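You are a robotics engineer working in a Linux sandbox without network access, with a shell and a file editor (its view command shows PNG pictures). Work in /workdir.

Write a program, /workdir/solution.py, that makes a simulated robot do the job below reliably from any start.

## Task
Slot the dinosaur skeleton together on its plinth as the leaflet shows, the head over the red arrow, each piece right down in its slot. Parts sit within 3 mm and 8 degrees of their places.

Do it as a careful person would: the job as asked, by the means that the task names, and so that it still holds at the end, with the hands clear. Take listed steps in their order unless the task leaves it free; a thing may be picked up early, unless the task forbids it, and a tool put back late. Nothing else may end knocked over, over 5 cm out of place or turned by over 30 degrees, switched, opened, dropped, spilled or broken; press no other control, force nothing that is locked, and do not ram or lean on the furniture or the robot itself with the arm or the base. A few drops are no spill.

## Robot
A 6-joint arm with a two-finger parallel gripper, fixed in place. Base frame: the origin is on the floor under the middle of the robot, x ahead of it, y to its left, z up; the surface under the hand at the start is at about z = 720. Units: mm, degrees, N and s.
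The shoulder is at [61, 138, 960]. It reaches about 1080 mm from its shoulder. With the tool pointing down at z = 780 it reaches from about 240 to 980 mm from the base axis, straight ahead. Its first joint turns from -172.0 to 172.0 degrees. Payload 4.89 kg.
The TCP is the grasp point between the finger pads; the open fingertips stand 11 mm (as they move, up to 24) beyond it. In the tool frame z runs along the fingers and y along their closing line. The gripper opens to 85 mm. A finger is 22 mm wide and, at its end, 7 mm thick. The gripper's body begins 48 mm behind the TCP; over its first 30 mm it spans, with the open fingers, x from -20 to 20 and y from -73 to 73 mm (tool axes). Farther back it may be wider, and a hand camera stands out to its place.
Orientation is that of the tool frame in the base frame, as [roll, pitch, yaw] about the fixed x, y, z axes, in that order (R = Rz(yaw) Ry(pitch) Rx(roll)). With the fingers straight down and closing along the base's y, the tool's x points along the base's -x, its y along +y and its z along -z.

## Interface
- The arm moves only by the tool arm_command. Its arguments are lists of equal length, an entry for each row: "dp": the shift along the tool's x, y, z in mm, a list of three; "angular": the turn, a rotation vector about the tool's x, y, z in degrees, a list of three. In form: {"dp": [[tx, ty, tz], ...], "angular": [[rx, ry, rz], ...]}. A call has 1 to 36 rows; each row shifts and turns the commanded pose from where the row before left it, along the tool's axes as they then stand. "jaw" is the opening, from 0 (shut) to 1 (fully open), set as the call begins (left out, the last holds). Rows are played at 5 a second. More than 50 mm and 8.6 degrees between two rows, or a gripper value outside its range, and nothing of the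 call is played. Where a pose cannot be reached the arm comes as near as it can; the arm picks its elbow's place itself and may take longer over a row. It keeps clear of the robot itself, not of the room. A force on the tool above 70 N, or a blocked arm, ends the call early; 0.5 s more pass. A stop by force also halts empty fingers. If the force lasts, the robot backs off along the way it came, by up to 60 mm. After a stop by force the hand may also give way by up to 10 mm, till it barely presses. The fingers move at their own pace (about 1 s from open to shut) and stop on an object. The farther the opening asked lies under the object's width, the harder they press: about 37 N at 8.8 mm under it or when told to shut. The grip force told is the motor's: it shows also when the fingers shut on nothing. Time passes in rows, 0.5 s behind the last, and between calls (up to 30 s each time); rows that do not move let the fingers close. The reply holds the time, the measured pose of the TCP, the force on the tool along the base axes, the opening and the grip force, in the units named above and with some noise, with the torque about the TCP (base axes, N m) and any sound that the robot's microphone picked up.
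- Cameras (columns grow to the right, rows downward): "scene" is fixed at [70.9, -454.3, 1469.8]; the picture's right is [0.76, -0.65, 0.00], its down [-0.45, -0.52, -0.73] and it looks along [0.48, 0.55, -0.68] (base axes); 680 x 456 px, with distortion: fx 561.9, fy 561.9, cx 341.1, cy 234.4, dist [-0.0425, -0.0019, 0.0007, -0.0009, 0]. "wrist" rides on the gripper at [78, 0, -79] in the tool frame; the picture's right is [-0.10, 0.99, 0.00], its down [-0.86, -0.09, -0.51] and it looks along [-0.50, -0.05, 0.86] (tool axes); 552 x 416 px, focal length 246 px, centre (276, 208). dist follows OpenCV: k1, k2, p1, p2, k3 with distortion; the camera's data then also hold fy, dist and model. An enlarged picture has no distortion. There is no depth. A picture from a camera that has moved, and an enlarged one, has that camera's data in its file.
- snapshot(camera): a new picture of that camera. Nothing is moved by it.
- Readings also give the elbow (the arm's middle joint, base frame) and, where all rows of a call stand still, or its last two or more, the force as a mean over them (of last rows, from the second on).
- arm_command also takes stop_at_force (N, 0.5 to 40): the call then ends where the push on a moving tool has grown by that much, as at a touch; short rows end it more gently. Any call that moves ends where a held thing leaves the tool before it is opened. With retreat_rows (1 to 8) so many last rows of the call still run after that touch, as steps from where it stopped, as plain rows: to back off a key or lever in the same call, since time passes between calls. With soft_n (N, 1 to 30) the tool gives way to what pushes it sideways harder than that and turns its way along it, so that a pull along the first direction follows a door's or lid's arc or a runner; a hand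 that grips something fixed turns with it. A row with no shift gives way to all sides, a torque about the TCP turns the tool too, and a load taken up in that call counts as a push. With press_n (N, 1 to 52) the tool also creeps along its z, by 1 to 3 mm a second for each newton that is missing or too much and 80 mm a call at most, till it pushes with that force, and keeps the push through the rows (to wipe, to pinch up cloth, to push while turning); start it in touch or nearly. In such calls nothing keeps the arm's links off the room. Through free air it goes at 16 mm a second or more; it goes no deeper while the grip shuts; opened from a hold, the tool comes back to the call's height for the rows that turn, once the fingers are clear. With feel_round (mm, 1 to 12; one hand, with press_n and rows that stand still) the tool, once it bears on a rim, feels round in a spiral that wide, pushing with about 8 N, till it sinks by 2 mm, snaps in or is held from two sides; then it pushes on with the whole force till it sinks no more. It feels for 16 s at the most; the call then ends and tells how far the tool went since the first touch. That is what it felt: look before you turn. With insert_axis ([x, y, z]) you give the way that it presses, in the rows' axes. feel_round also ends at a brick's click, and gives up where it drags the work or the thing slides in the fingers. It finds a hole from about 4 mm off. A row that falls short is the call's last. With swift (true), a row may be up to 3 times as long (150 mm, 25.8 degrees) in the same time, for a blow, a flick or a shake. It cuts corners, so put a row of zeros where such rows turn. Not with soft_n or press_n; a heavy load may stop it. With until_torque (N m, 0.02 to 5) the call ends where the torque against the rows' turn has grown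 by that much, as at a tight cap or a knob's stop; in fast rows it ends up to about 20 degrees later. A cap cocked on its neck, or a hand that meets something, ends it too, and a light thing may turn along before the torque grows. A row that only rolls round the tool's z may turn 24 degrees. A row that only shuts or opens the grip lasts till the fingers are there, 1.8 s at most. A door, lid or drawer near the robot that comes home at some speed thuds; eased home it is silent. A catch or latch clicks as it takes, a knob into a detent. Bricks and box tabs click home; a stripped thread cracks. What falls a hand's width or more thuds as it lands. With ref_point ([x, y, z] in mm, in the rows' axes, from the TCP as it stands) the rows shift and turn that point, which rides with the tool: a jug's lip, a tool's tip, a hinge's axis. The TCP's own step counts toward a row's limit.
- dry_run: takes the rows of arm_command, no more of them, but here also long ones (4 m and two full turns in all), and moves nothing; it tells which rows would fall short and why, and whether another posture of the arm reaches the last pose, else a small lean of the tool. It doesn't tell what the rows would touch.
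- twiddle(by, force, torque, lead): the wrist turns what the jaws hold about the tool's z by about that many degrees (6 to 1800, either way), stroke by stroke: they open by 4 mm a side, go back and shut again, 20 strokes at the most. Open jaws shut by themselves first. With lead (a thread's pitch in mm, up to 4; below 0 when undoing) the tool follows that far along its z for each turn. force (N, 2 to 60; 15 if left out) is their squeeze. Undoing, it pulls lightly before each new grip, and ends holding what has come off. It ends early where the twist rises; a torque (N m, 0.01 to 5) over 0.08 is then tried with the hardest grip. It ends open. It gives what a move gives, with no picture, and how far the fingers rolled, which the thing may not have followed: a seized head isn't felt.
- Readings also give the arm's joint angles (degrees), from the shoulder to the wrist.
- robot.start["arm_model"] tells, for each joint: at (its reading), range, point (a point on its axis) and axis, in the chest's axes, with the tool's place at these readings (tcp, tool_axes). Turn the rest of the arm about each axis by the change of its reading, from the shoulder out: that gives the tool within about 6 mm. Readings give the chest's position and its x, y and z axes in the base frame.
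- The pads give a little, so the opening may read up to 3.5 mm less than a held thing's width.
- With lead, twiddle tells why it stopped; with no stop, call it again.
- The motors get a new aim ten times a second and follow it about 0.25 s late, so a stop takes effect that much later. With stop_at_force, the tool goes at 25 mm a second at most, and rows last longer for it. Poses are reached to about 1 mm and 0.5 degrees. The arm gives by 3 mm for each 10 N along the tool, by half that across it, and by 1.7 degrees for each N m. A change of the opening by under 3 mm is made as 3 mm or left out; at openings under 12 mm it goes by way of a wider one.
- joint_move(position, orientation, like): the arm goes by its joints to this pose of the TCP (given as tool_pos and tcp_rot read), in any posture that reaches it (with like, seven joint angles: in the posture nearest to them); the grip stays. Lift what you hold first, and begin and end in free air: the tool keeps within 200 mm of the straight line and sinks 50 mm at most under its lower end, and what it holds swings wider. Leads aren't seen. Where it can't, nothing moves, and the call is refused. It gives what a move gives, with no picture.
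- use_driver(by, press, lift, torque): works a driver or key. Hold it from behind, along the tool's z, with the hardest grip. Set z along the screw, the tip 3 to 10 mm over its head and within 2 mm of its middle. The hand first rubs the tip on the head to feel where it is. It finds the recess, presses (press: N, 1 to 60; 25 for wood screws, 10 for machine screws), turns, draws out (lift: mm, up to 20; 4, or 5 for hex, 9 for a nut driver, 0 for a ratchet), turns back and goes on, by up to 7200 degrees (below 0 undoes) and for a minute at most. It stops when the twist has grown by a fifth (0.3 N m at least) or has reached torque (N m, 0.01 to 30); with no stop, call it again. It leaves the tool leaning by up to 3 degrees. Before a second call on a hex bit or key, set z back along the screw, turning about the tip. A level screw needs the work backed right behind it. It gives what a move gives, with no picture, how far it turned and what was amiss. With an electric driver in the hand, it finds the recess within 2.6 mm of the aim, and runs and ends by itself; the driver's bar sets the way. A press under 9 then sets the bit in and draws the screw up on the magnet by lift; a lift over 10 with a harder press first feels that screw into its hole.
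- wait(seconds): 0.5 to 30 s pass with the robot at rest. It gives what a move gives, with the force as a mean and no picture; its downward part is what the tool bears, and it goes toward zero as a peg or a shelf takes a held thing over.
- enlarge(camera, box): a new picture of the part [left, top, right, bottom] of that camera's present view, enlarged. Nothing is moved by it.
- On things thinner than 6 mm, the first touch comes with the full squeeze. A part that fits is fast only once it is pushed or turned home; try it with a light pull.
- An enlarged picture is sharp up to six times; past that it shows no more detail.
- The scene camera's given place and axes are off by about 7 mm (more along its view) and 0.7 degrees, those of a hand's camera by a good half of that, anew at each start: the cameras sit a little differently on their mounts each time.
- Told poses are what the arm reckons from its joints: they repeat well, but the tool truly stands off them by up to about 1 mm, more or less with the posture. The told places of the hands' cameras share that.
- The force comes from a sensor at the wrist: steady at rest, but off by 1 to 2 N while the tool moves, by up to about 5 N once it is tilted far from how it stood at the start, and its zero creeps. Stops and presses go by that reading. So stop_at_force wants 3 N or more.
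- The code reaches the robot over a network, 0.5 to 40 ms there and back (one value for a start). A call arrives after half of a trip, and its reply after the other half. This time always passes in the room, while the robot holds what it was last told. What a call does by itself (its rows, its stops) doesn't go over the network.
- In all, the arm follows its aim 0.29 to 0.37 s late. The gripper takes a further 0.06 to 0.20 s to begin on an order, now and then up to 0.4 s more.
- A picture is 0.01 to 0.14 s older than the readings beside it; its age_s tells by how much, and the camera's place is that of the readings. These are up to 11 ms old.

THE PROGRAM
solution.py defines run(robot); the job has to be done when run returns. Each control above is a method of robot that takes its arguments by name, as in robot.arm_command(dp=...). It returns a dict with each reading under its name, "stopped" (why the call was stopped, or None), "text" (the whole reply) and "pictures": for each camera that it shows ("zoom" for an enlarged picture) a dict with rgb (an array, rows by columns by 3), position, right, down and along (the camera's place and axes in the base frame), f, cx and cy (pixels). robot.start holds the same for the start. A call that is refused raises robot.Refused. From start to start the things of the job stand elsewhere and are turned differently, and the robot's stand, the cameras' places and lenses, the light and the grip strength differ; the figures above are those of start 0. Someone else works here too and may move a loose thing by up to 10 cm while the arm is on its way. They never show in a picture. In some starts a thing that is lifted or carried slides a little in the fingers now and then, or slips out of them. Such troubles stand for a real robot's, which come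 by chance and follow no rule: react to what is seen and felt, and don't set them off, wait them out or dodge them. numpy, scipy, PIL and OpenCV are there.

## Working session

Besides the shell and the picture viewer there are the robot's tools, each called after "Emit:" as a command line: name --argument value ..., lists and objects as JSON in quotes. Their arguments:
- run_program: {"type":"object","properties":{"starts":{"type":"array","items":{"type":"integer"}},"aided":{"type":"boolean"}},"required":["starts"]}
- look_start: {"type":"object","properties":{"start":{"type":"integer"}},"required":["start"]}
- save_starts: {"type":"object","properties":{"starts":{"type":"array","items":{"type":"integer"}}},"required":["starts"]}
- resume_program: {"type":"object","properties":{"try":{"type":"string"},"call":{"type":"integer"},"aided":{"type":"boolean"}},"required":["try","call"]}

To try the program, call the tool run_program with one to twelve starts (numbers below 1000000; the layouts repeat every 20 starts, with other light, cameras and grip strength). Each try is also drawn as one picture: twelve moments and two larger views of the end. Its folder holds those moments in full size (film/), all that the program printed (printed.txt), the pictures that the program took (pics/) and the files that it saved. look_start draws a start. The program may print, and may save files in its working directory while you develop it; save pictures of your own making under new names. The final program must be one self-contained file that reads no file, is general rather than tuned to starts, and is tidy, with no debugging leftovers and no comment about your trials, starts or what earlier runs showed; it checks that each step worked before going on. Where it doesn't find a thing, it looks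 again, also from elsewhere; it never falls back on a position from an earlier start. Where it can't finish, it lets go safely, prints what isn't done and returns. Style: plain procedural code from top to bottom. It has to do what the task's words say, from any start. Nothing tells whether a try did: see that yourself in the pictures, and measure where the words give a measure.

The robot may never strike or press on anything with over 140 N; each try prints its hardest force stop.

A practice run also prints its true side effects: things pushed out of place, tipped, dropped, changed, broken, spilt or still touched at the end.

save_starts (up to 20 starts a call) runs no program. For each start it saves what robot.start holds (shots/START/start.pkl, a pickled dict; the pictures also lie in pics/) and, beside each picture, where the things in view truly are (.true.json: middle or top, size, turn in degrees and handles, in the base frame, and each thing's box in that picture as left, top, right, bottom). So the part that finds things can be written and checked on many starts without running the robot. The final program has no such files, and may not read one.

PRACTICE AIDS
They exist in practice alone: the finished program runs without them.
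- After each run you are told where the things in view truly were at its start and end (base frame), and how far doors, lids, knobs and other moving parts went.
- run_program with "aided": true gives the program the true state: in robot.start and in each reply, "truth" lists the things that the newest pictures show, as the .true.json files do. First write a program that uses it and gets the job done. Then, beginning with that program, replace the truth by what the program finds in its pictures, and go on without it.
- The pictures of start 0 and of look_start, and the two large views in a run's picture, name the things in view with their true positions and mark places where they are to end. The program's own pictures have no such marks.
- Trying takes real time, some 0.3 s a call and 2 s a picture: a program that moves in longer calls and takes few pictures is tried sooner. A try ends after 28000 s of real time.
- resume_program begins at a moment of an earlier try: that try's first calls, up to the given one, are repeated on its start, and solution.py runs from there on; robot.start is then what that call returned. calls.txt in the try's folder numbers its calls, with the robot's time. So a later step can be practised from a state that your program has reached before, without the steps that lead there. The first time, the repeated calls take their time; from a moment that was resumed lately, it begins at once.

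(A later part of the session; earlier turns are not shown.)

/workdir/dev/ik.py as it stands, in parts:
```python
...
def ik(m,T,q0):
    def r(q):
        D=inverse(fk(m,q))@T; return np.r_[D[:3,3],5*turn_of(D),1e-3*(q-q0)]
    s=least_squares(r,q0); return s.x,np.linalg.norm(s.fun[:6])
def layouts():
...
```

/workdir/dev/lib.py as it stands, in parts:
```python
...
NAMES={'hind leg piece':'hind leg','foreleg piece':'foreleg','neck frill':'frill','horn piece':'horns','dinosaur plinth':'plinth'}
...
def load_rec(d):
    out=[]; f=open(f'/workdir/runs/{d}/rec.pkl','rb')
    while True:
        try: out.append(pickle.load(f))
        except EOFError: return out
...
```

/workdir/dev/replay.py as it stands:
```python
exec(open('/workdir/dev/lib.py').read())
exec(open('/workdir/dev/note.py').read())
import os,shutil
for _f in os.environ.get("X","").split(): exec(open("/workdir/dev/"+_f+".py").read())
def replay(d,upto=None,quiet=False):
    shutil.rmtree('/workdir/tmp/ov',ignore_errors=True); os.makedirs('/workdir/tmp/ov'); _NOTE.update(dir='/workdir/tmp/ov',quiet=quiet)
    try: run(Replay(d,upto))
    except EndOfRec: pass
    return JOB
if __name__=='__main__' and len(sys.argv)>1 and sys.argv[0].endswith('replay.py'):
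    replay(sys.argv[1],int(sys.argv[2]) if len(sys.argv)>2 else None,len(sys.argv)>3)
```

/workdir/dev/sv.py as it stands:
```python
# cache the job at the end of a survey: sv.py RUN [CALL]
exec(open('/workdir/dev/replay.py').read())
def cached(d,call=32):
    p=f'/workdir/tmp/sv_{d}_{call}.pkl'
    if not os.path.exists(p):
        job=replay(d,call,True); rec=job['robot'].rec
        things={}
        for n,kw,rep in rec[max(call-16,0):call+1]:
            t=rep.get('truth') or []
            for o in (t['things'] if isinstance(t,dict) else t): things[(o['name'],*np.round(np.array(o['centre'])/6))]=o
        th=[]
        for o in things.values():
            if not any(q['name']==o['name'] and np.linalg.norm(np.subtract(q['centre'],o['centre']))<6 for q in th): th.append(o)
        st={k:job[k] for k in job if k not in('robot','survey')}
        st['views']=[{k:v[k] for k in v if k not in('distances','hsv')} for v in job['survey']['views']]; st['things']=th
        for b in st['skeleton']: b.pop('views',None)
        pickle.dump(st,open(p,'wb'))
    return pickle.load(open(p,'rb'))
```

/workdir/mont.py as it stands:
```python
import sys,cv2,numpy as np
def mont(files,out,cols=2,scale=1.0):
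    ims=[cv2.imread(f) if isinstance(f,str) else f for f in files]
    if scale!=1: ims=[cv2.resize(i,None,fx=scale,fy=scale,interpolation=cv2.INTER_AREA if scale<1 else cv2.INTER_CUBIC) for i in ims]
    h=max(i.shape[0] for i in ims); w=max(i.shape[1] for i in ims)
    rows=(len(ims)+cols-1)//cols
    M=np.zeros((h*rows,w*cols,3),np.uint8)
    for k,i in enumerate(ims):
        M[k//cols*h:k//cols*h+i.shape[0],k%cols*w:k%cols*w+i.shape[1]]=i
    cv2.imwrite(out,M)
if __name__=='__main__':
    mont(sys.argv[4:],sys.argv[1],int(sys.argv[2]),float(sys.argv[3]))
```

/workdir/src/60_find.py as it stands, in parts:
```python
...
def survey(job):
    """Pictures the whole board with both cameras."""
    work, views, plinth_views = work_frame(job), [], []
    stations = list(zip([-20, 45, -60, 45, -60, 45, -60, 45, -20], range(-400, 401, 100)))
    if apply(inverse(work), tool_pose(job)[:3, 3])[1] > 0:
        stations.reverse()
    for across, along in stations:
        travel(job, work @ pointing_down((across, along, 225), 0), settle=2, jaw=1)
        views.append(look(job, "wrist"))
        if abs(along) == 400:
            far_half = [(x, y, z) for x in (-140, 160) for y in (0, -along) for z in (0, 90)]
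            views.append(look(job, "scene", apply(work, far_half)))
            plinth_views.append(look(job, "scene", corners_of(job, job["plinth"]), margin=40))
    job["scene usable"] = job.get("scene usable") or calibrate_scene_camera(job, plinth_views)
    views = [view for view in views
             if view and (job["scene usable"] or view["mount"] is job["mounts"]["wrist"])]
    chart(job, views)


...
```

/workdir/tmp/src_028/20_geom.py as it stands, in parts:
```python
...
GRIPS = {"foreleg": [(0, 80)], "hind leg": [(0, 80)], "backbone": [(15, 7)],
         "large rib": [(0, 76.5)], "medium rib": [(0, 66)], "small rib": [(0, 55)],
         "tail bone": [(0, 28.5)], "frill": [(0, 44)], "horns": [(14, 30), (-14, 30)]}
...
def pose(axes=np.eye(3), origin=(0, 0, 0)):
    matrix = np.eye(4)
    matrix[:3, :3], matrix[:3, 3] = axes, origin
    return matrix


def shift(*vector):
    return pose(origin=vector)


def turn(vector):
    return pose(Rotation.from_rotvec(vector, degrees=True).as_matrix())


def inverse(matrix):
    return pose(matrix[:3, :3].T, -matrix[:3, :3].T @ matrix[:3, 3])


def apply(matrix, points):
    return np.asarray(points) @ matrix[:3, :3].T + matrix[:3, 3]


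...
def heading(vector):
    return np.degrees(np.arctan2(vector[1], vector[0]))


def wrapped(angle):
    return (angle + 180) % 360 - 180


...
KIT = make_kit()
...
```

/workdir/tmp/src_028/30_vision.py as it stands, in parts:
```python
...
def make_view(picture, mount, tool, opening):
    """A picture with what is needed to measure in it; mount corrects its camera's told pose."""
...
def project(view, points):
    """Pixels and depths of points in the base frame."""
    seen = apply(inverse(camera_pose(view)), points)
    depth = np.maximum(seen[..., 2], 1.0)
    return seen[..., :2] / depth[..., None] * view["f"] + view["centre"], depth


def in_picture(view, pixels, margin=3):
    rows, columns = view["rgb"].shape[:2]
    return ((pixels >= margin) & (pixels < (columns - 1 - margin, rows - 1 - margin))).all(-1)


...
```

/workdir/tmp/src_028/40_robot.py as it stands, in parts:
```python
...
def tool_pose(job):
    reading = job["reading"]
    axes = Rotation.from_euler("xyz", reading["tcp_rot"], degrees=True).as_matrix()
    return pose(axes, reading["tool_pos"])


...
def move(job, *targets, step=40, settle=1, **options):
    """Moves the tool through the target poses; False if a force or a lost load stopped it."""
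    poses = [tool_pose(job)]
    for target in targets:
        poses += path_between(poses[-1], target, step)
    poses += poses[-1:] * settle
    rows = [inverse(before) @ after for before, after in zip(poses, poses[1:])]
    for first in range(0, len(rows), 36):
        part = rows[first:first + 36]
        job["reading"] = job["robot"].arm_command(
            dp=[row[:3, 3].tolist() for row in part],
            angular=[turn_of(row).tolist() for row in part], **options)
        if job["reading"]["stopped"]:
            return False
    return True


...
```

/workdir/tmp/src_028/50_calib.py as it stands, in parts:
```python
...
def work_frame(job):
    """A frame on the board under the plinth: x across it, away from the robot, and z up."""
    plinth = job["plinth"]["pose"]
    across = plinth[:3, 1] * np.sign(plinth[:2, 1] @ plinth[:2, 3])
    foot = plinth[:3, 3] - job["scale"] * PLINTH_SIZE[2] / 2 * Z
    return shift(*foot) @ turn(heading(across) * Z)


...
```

Emit:
run_program --starts '[1,4,7,9,14,15]' --aided true

```text
start 1: the program ran to its end; ended at 237 s after 152 calls; force stops 0; side effects: dino fore on the floor; dino rib4 on the floor; dino rib6 on the floor; picture: runs/029_start1/film.png
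truly, at the start (base frame, mm): hind leg piece middle [544.0, 144.0, 787.0], turned -86.0 degrees; foreleg piece middle [575.0, -251.0, 787.0], turned 94.0 degrees; backbone middle [717.0, 18.0, 763.0], turned 101.0 degrees; small rib middle [537.0, 241.0, 767.0], turned 94.0 degrees; medium rib middle [580.0, -316.0, 773.0], turned 94.0 degrees; large rib middle [539.0, 209.0, 778.0], turned -86.0 degrees; large rib middle [585.0, -380.0, 778.0], turned 94.0 degrees; medium rib middle [534.0, 325.0, 770.0], turned 95.0 degrees; small rib middle [572.0, -218.0, 767.0], turned 94.0 degrees; tail bone middle [542.0, 177.0, 754.0], turned 94.0 degrees; tail bone middle [535.0, 274.0, 754.0], turned 94.0 degrees; tail bone middle [582.0, -348.0, 754.0], turned 94.0 degrees; neck frill middle [714.0, -313.0, 768.0], turned 94.0 degrees; horn piece middle [576.0, -283.0, 760.0], turned 94.0 degrees
truly, at the end (base frame, mm): hind leg piece middle [544.0, 144.0, 787.0], turned -86.0 degrees; foreleg piece middle [254.0, -44.0, 36.0], turned 170.0 degrees; backbone middle [716.0, 21.0, 779.0], turned 97.0 degrees; small rib middle [537.0, 241.0, 767.0], turned 94.0 degrees; medium rib middle [579.0, -316.0, 773.0], turned 94.0 degrees; large rib middle [539.0, 209.0, 778.0], turned -86.0 degrees; medium rib middle [534.0, 325.0, 770.0], turned 95.0 degrees; small rib middle [173.0, -99.0, 67.0], turned 87.0 degrees; tail bone middle [542.0, 177.0, 754.0], turned 94.0 degrees; tail bone middle [633.0, 104.0, 746.0], turned 102.0 degrees; tail bone middle [582.0, -348.0, 754.0], turned 94.0 degrees; neck frill middle [711.0, -322.0, 778.0], turned 98.0 degrees; horn piece middle [576.0, -283.0, 760.0], turned 94.0 degrees
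cpu 20

start 4: the program ran to its end; ended at 214 s after 143 calls; force stops 0; side effects: dino fore on the floor; dino tail1 on the floor; picture: runs/029_start4/film.png
truly, at the start (base frame, mm): hind leg piece middle [600.0, 233.0, 780.0], turned 94.0 degrees; foreleg piece middle [632.0, -235.0, 780.0], turned 94.0 degrees; backbone middle [768.0, 39.0, 756.0], turned 104.0 degrees; small rib middle [598.0, 266.0, 760.0], turned 94.0 degrees; medium rib middle [636.0, -301.0, 766.0], turned 94.0 degrees; large rib middle [604.0, 167.0, 772.0], turned 94.0 degrees; large rib middle [616.0, -363.0, 770.0], turned 88.0 degrees; medium rib middle [593.0, 332.0, 766.0], turned 94.0 degrees; small rib middle [630.0, -202.0, 760.0], turned 94.0 degrees; tail bone middle [602.0, 200.0, 746.0], turned 94.0 degrees; tail bone middle [596.0, 299.0, 746.0], turned 94.0 degrees; tail bone middle [639.0, -334.0, 746.0], turned 94.0 degrees; neck frill middle [773.0, -299.0, 761.0], turned 94.0 degrees; horn piece middle [633.0, -268.0, 753.0], turned 94.0 degrees; dinosaur plinth middle [666.0, -14.0, 733.0], turned -86.0 degrees; black work board middle [661.0, -14.0, 727.0], turned -86.0 degrees
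truly, at the end (base frame, mm): hind leg piece middle [213.0, 18.0, 49.0], turned 4.0 degrees; foreleg piece middle [399.0, -121.0, -2.0], turned -2.0 degrees; backbone middle [802.0, 49.0, 735.0], turned 104.0 degrees; small rib middle [598.0, 266.0, 760.0], turned 94.0 degrees; medium rib middle [636.0, -301.0, 766.0], turned 94.0 degrees; large rib middle [744.0, 105.0, 744.0], turned 145.0 degrees; large rib middle [616.0, -363.0, 770.0], turned 88.0 degrees; medium rib middle [594.0, 378.0, 729.0], turned -86.0 degrees; small rib middle [694.0, -258.0, 737.0], turned 4.0 degrees; tail bone middle [178.0, 384.0, 15.0], turned 60.0 degrees; tail bone middle [596.0, 299.0, 746.0], turned 94.0 degrees; tail bone middle [639.0, -334.0, 746.0], turned 94.0 degrees; neck frill middle [773.0, -299.0, 761.0], turned 94.0 degrees; horn piece middle [633.0, -268.0, 753.0], turned 94.0 degrees
cpu 19

start 7: the program ran to its end; ended at 227 s after 148 calls; force stops 0; side effects: none; picture: runs/029_start7/film.png
truly, at the start (base frame, mm): hind leg piece middle [626.0, 109.0, 791.0], turned 86.0 degrees; foreleg piece middle [589.0, -369.0, 791.0], turned 86.0 degrees; backbone middle [778.0, -116.0, 769.0], turned -94.0 degrees; small rib middle [629.0, 142.0, 771.0], turned 86.0 degrees; medium rib middle [583.0, -437.0, 777.0], turned 86.0 degrees; large rib middle [621.0, 41.0, 782.0], turned 86.0 degrees; large rib middle [578.0, -504.0, 782.0], turned 86.0 degrees; medium rib middle [634.0, 210.0, 777.0], turned 86.0 degrees; small rib middle [591.0, -335.0, 771.0], turned 86.0 degrees; tail bone middle [624.0, 75.0, 756.0], turned 86.0 degrees; tail bone middle [632.0, 176.0, 756.0], turned 86.0 degrees; tail bone middle [581.0, -470.0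, 756.0], turned 86.0 degrees; neck frill middle [721.0, -455.0, 772.0], turned 86.0 degrees; horn piece middle [585.0, -403.0, 763.0], turned 86.0 degrees; dinosaur plinth middle [656.0, -151.0, 743.0], turned -94.0 degrees; black work board middle [651.0, -151.0, 737.0], turned -94.0 degrees
truly, at the end (base frame, mm): hind leg piece middle [975.0, 68.0, 773.0], turned 85.0 degrees; foreleg piece middle [787.0, -333.0, 748.0], turned -11.0 degrees; backbone middle [800.0, -136.0, 748.0], turned -82.0 degrees; small rib middle [502.0, 128.0, 750.0], turned 91.0 degrees; medium rib middle [584.0, -408.0, 782.0], turned 86.0 degrees; large rib middle [621.0, 41.0, 782.0], turned 86.0 degrees; large rib middle [578.0, -503.0, 782.0], turned 86.0 degrees; medium rib middle [634.0, 210.0, 777.0], turned 86.0 degrees; small rib middle [592.0, -343.0, 781.0], turned 78.0 degrees; tail bone middle [624.0, 75.0, 756.0], turned 86.0 degrees; tail bone middle [632.0, 176.0, 756.0], turned 86.0 degrees; tail bone middle [581.0, -470.0, 756.0], turned 86.0 degrees; neck frill middle [721.0, -455.0, 772.0], turned 86.0 degrees; horn piece middle [585.0, -400.0, 764.0], turned 86.0 degrees
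cpu 20

start 9: the program ran to its end; ended at 253 s after 157 calls; force stops 0; side effects: dino fore on the floor; picture: runs/029_start9/film.png
truly, at the start (base frame, mm): hind leg piece middle [580.0, 208.0, 777.0], turned 96.0 degrees; foreleg piece middle [632.0, -262.0, 777.0], turned 96.0 degrees; backbone middle [769.0, 14.0, 753.0], turned 104.0 degrees; small rib middle [576.0, 242.0, 757.0], turned 96.0 degrees; medium rib middle [640.0, -329.0, 763.0], turned 96.0 degrees; large rib middle [587.0, 142.0, 769.0], turned 96.0 degrees; large rib middle [647.0, -395.0, 769.0], turned 96.0 degrees; medium rib middle [569.0, 308.0, 763.0], turned 96.0 degrees; small rib middle [629.0, -229.0, 757.0], turned 96.0 degrees; tail bone middle [584.0, 175.0, 743.0], turned 96.0 degrees; tail bone middle [573.0, 275.0, 743.0], turned 96.0 degrees; tail bone middle [643.0, -362.0, 743.0], turned 96.0 degrees; neck frill middle [777.0, -321.0, 758.0], turned 96.0 degrees; horn piece middle [634.0, -295.0, 750.0], turned 96.0 degrees; dinosaur plinth middle [657.0, -38.0, 730.0], turned -84.0 degrees; black work board middle [652.0, -39.0, 724.0], turned -84.0 degrees
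truly, at the end (base frame, mm): hind leg piece middle [629.0, 269.0, 736.0], turned -174.0 degrees; backbone middle [803.0, 23.0, 728.0], turned 104.0 degrees; small rib middle [755.0, 64.0, 730.0], turned -9.0 degrees; medium rib middle [639.0, -328.0, 763.0], turned 96.0 degrees; large rib middle [643.0, 235.0, 739.0], turned -174.0 degrees; large rib middle [754.0, -167.0, 757.0], turned 94.0 degrees; medium rib middle [568.0, 309.0, 763.0], turned 97.0 degrees; small rib middle [700.0, -184.0, 734.0], turned 73.0 degrees; tail bone middle [584.0, 175.0, 743.0], turned 96.0 degrees; tail bone middle [573.0, 275.0, 743.0], turned 96.0 degrees; tail bone middle [643.0, -362.0, 743.0], turned 96.0 degrees; neck frill middle [961.0, -259.0, 747.0], turned 94.0 degrees; horn piece middle [634.0, -295.0, 750.0], turned 96.0 degrees
cpu 19

start 14: the program ran to its end; ended at 286 s after 177 calls; force stops 0; side effects: dino rib3 on the floor; picture: runs/029_start14/film.png
truly, at the start (base frame, mm): hind leg piece middle [560.0, 199.0, 778.0], turned 83.0 degrees; foreleg piece middle [505.0, -253.0, 778.0], turned 83.0 degrees; backbone middle [695.0, -20.0, 754.0], turned 90.0 degrees; small rib middle [563.0, 231.0, 759.0], turned 83.0 degrees; medium rib middle [498.0, -317.0, 764.0], turned 83.0 degrees; large rib middle [552.0, 135.0, 770.0], turned 83.0 degrees; large rib middle [490.0, -380.0, 770.0], turned 83.0 degrees; medium rib middle [571.0, 294.0, 764.0], turned 83.0 degrees; small rib middle [509.0, -221.0, 759.0], turned 83.0 degrees; tail bone middle [556.0, 167.0, 745.0], turned 83.0 degrees; tail bone middle [564.0, 263.0, 745.0], turned 83.0 degrees; tail bone middle [494.0, -349.0, 745.0], turned 83.0 degrees; neck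 frill middle [628.0, -340.0, 760.0], turned 82.0 degrees; horn piece middle [500.0, -285.0, 752.0], turned 83.0 degrees; dinosaur plinth middle [577.0, -49.0, 732.0], turned -97.0 degrees; black work board middle [573.0, -48.0, 727.0], turned -97.0 degrees
truly, at the end (base frame, mm): hind leg piece middle [560.0, 198.0, 778.0], turned 83.0 degrees; backbone middle [626.0, -84.0, 745.0], turned 92.0 degrees; small rib middle [563.0, 231.0, 759.0], turned 83.0 degrees; medium rib middle [495.0, -313.0, 749.0], turned 77.0 degrees; large rib middle [479.0, 743.0, 1.0], turned 95.0 degrees; large rib middle [704.0, -358.0, 724.0], turned 173.0 degrees; medium rib middle [578.0, 340.0, 728.0], turned -97.0 degrees; small rib middle [509.0, -221.0, 759.0], turned 83.0 degrees; tail bone middle [556.0, 167.0, 745.0], turned 83.0 degrees; tail bone middle [671.0, 63.0, 726.0], turned 161.0 degrees; tail bone middle [656.0, -388.0, 730.0], turned 38.0 degrees; neck frill middle [574.0, -179.0, 757.0], turned 80.0 degrees; horn piece middle [501.0, -282.0, 752.0], turned 83.0 degrees
cpu 20

start 15: the program ran to its end; ended at 275 s after 170 calls; force stops 0; side effects: dino fore on the floor; dino rib3 on the floor; dino rib5 on the floor; picture: runs/029_start15/film.png
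truly, at the start (base frame, mm): hind leg piece middle [600.0, 205.0, 788.0], turned 86.0 degrees; foreleg piece middle [564.0, -275.0, 788.0], turned 86.0 degrees; backbone middle [742.0, -24.0, 764.0], turned 97.0 degrees; small rib middle [602.0, 238.0, 768.0], turned 86.0 degrees; medium rib middle [559.0, -342.0, 774.0], turned 86.0 degrees; large rib middle [595.0, 137.0, 780.0], turned 86.0 degrees; large rib middle [554.0, -410.0, 780.0], turned 86.0 degrees; medium rib middle [607.0, 306.0, 774.0], turned -94.0 degrees; small rib middle [566.0, -241.0, 768.0], turned 86.0 degrees; tail bone middle [597.0, 171.0, 754.0], turned 86.0 degrees; tail bone middle [605.0, 272.0, 754.0], turned 86.0 degrees; tail bone middle [556.0, -376.0, 754.0], turned 86.0 degrees; neck frill middle [697.0, -361.0, 769.0], turned 86.0 degrees; horn piece middle [560.0, -308.0, 761.0], turned 86.0 degrees; dinosaur plinth middle [630.0, -56.0, 741.0], turned -94.0 degrees; black work board middle [625.0, -55.0, 735.0], turned -94.0 degrees
truly, at the end (base frame, mm): hind leg piece middle [600.0, 205.0, 788.0], turned 86.0 degrees; backbone middle [734.0, -24.0, 743.0], turned 95.0 degrees; small rib middle [602.0, 238.0, 768.0], turned 86.0 degrees; medium rib middle [627.0, -404.0, 743.0], turned -4.0 degrees; large rib middle [738.0, -290.0, 734.0], turned 4.0 degrees; small rib middle [566.0, -204.0, 751.0], turned 86.0 degrees; tail bone middle [597.0, 171.0, 754.0], turned 86.0 degrees; tail bone middle [605.0, 272.0, 754.0], turned 86.0 degrees; tail bone middle [592.0, -203.0, 757.0], turned -1.0 degrees; neck frill middle [697.0, -361.0, 769.0], turned 86.0 degrees; horn piece middle [564.0, -253.0, 765.0], turned 85.0 degrees
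cpu 20
```

```bash
cd /workdir && cat > /tmp/a.py <<'E'
exec(open('/workdir/dev/lib.py').read())
rows=[]
for d in sorted(glob.glob('/workdir/runs/029*')):
    r=load_rec(d.split('/')[-1])
    p=[o for n,kw,rep in r[:30] for o in rep.get('truth',[]) if 'plinth' in o['name']][0]
    job={'scale':1,'plinth':{'pose':shift(*p['centre'])@turn(p['yaw']*Z)}}; W=inverse(work_frame(job))
    def things(rs):
        th=[]
        for n,kw,rep in rs:
            for o in rep.get('truth',[]):
                if not any(q['name']==o['name'] and np.linalg.norm(np.subtract(q['centre'],o['centre']))<6 for q in th): th.append(o)
        return th
    T0=things(r[20:38]); T1=things(r[-22:])
    moved=[o for o in T1 if not any(q['name']==o['name'] and np.linalg.norm(np.subtract(q['centre'],o['centre']))<6 for q in T0)]
    for k,(n,kw,rep) in enumerate(r):
        if n=='arm_command' and kw.get('jaw')==0: name=min(T0,key=lambda o:np.linalg.norm(np.subtract(o['centre'],rep['tool_pos'])[:2]))['name']
        if n=='arm_command' and abs(kw.get('jaw',0)-25/85)<1e-6 and r[k-1][2]['opening']<9:
            at=apply(W,r[k-1][2]['tool_pos']); kind=NAMES.get(name,name); h=at[2]-24-GRIPS[kind][0][1]+KIT[kind]['low'][1]
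            c=[o for o in moved if o['name']==name]
            o=min(c,key=lambda o:np.linalg.norm((apply(W,o['centre'])-at)[:2])) if c else None
            rows.append((h,f"{d[-2:]} {kind[:7]:7s} h{h:.0f} at {at[0]:.0f},{at[1]:.0f} "+(f"went {np.linalg.norm((apply(W,o['centre'])-at)[:2]):.0f} tilt {o['tilt']}" if o else 'unseen/back')))
rows.sort(); 
for k in range(0,len(rows),2): print(' | '.join(f'{x[1]:50s}' for x in rows[k:k+2]))
E
python3 /tmp/a.py; grep -h surveyed runs/029*/notes.txt | tr '\n' ' '; grep -h scale runs/029*/notes.txt | tr '\n' ' '
```

```text
t9 backbon h0 at 114,60 went 41 tilt 112           | t1 backbon h46 at 105,61 went 17 tilt 0           
t4 medium  h48 at -42,353 went 43 tilt 107         | t1 frill   h54 at 85,-292 went 3 tilt 1           
t7 medium  h55 at -49,-284 went 24 tilt 32         | 14 hind le h58 at -54,242 unseen/back             
14 medium  h60 at -48,-283 went 11 tilt 73         | 15 small r h69 at -49,-182 went 30 tilt 82        
t7 small r h72 at -54,-196 went 4 tilt 1           | 14 medium  h94 at -41,341 went 45 tilt 107        
t9 small r h95 at -51,-182 went 85 tilt 105        | 15 backbon h126 at 99,57 went 18 tilt 91          
15 medium  h128 at -55,-286 went 98 tilt 103       | t4 tail bo h136 at -47,222 went 462 tilt 128      
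t9 foreleg h146 at -45,-214 went 696 tilt 90       | 14 tail bo h154 at -51,-309 went 171 tilt 89      
t4 small r h159 at -46,-190 went 79 tilt 108       | t9 large r h161 at -51,188 went 108 tilt 104      
14 large r h162 at -41,-332 went 209 tilt 84       | 14 backbon h201 at 21,-13 went 36 tilt 90         
14 large r h201 at -24,13 went 357 tilt 84         | t1 small r h202 at -22,-89 went 418 tilt 119      
t1 large r h202 at -51,-182 went 304 tilt 90       | t1 tail bo h202 at -2,164 went 48 tilt 128        
t9 small r h202 at -8,123 went 120 tilt 100        | 14 foreleg h203 at -11,-131 went 352 tilt 90      
t1 foreleg h203 at -19,-83 went 347 tilt 53        | t9 frill   h203 at 38,-241 went 241 tilt 0        
14 frill   h203 at 2,-134 went 12 tilt 9           | t4 large r h203 at -35,155 went 128 tilt 81       
t4 foreleg h203 at 8,-112 went 283 tilt 90         | t7 backbon h203 at 147,15 went 11 tilt 108        
14 tail bo h203 at -11,168 went 101 tilt 90        | 15 horns   h204 at -18,-207 went 35 tilt 71       
15 medium  h204 at -42,322 went 672 tilt 103       | t9 hind le h204 at -68,245 went 96 tilt 104       
15 tail bo h204 at -31,-122 went 27 tilt 87        | t4 hind le h204 at -38,132 went 417 tilt 90       
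15 foreleg h205 at -55,-192 went 698 tilt 54       | t9 large r h205 at -25,-128 went 109 tilt 109     
15 large r h205 at -54,-281 went 187 tilt 90       | t7 foreleg h205 at -3,-120 went 156 tilt 112      
15 large r h205 at -34,125 went 365 tilt 90        | t7 small r h205 at -27,274 went 146 tilt 107      
t7 hind le h206 at -21,258 went 324 tilt 97       
101 surveyed 152 surveyed 101 surveyed 177 surveyed 101 surveyed 170 surveyed 101 surveyed 143 surveyed 101 surveyed 148 surveyed 105 surveyed 157 surveyed 40 scale 992.90 permille 40 scale 977.79 permille 40 scale 1030.73 permille 40 scale 1008.14 permille 40 scale 1029.16 permille 40 scale 1017.42 permille 
```

```bash
cd /workdir && cat > /tmp/a.py <<'E'
exec(open('/workdir/dev/ik.py').read())
for k,L in enumerate(layouts()):
    W=inverse(work_frame({'scale':1,'plinth':{'pose':L['plinth']}})); s=''
    for o in L['things']:
        if NAMES.get(o['name'],o['name']) not in KIT and 'board' not in o['name']:
            c=apply(W,o['centre']); s+=f" {o['name'][:7]} {c[0]:.0f},{c[1]:.0f}"+(f" {o['size']} t{o['tilt']} y{wrapped(o['yaw']+heading(W[:3,0])):.0f} {o['foot_top_z']}" if k<2 and 'size' in o else f" y{wrapped(o.get('yaw',0)+heading(W[:3,0])):.0f}" if o['name']=='leaflet' else '')
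    print(k,s)
E
python3 /tmp/a.py; cat > /tmp/b.py <<'E'
exec(open('/workdir/dev/lib.py').read())
ims=[]
for k in (0,1,2,3,4,5,6,7,8,9,10,11):
    s=pickle.load(open(f'/workdir/shots/{k}/start.pkl','rb')); p=s['pictures']['scene']; T=tool_pose({'reading':s})
    v=make_view(p,{'pose':pose()},T,85); cam=apply(inverse(T),s['pictures']['wrist']['position'])
    c=project(v,apply(T,[30,0,-80]))[0].astype(int)
    if not in_picture(v,c,60): continue
    im=cv2.resize((255*(p['rgb'][:,:,::-1]/255)**.6).astype(np.uint8),None,fx=3,fy=3,interpolation=cv2.INTER_CUBIC)
    B=np.array([(x,y,z) for x in(20,108) for y in(-28,28) for z in(-62,-120)]); P=((project(v,apply(T,B))[0]+.5)*3).astype(int)
    for i in range(8):
        for b in(1,2,4):
            if not i&b: cv2.line(im,tuple(P[i].tolist()),tuple(P[i|b].tolist()),(0,255,0),1)
    ims.append(cv2.getRectSubPix(im,(480,480),tuple((c*3.).tolist())))
ims=ims[:6]; print(len(ims))
cv2.imwrite('/workdir/tmp/m.png',np.vstack([np.hstack(ims[:3]),np.hstack(ims[3:6])]) if len(ims)==6 else np.hstack(ims[:3]))
E
python3 /tmp/b.py
```

```text
0 
1 
2 
3 
4 
5 
6 
7 
8 
9 
10 
11 
12 
13 
14 
15 
16 
17 
18 
19 
6
```

View /workdir/tmp/m.png

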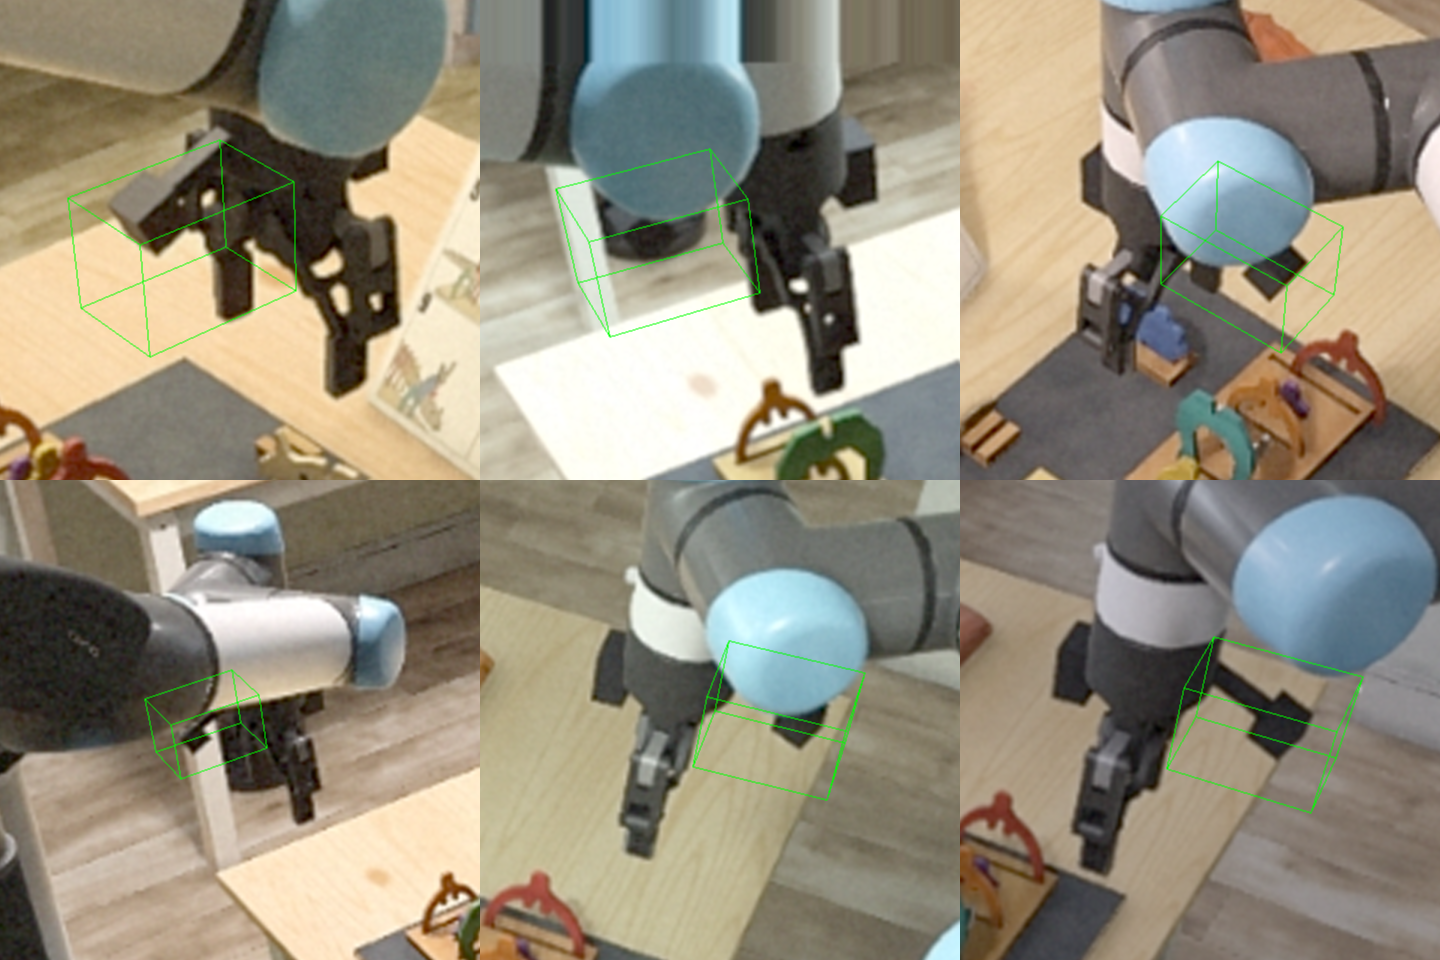

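```bash
cd /workdir && cat > /tmp/a.py <<'E'
exec(open('/workdir/dev/lib.py').read())
for d in sorted(glob.glob('/workdir/runs/028*'))+sorted(glob.glob('/workdir/runs/029_start1?'))+sorted(glob.glob('/workdir/runs/02[57]*')):
    f=open(d+'/rec.pkl','rb'); r=[pickle.load(f) for _ in range(33)]
    th={o['name']:o for n,kw,rep in r for o in rep.get('truth',[])}
    p=th['dinosaur plinth']; W=inverse(work_frame({'scale':1,'plinth':{'pose':shift(*p['centre'])@turn(p['yaw']*Z)}})); s=''
    for o in th.values():
        if NAMES.get(o['name'],o['name']) not in KIT and 'board' not in o['name']:
            c=apply(W,o['centre']); s+=f" {o['name'][:9]} {c[0]:.0f},{c[1]:.0f}"+(f" {o['size']} t{o['tilt']} y{wrapped(o['yaw']+heading(W[:3,0])):.0f}" if o['name']=='leaflet' else '')
    print(d[-7:],s)
E
python3 /tmp/a.py
```

```text
_start1 
start10  leaflet 320,-25 [420.0, 193.0, 265.0] t0 y-100
start11 
start12 
_start2 
_start4  leaflet 296,28 [420.0, 193.0, 265.0] t0 y-84 orange t- 226,-592
_start7 
_start9 
start14 
start15  orange t- 225,-593 leaflet 301,-117 [420.0, 193.0, 265.0] t0 y-82
_start5 
_start8 
_start0 
_start3  leaflet 288,-104 [420.0, 193.0, 265.0] t0 y-86
```

```bash
cd /workdir && sed -i 's/max(call-16,0)/max(call-22,0)/' dev/sv.py && cat > /tmp/a.py <<'E'
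exec(open('/workdir/dev/sv.py').read())
for d in sorted(glob.glob('/workdir/runs/029*')):
    d=d.split('/')[-1]
    for c in [int(l.split()[0]) for l in open(f'/workdir/runs/{d}/notes.txt')]:
        job=cached(d,c); print(d,c,len(job['views']),len(job['things']),job['scene usable'],end=' | ')
E
X=x2 python3 /tmp/a.py; ls -la tmp/sv_029_start1_*; cat > /tmp/b.py <<'E'
exec(open('/workdir/dev/sv.py').read())
ims=[]
for d,c in (('029_start14',177),('029_start15',170),('029_start7',148)):
    job=cached(d,c)
    v=[v for v in job['views'] if v['mount'] is job['mounts']['wrist']]
    ims.append(np.hstack([x['rgb'][:,:,::-1].astype(np.uint8) for x in (v[1],v[4],v[7])]))
cv2.imwrite('/workdir/tmp/m.png',np.vstack(ims))
E
python3 /tmp/b.py
```

```text
029_start1 40 11 17 True | 029_start1 101 11 17 True | 029_start1 152 11 17 True | 029_start14 40 11 17 True | 029_start14 101 11 17 True | 029_start14 177 11 17 True | 029_start15 40 11 18 True | 029_start15 101 11 18 True | 029_start15 170 11 18 True | 029_start4 40 11 18 True | 029_start4 101 11 18 True | 029_start4 143 11 18 True | 029_start7 40 11 17 True | 029_start7 101 11 17 True | 029_start7 148 11 17 True | 029_start9 40 11 17 True | 029_start9 105 11 17 True | 029_start9 157 11 17 True | -rw-r--r-- 1 agent agent 64527269 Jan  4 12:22 tmp/sv_029_start1_101.pkl
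-rw-r--r-- 1 agent agent 64527290 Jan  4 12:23 tmp/sv_029_start1_152.pkl
-rw-r--r-- 1 agent agent 64527272 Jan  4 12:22 tmp/sv_029_start1_40.pkl
```

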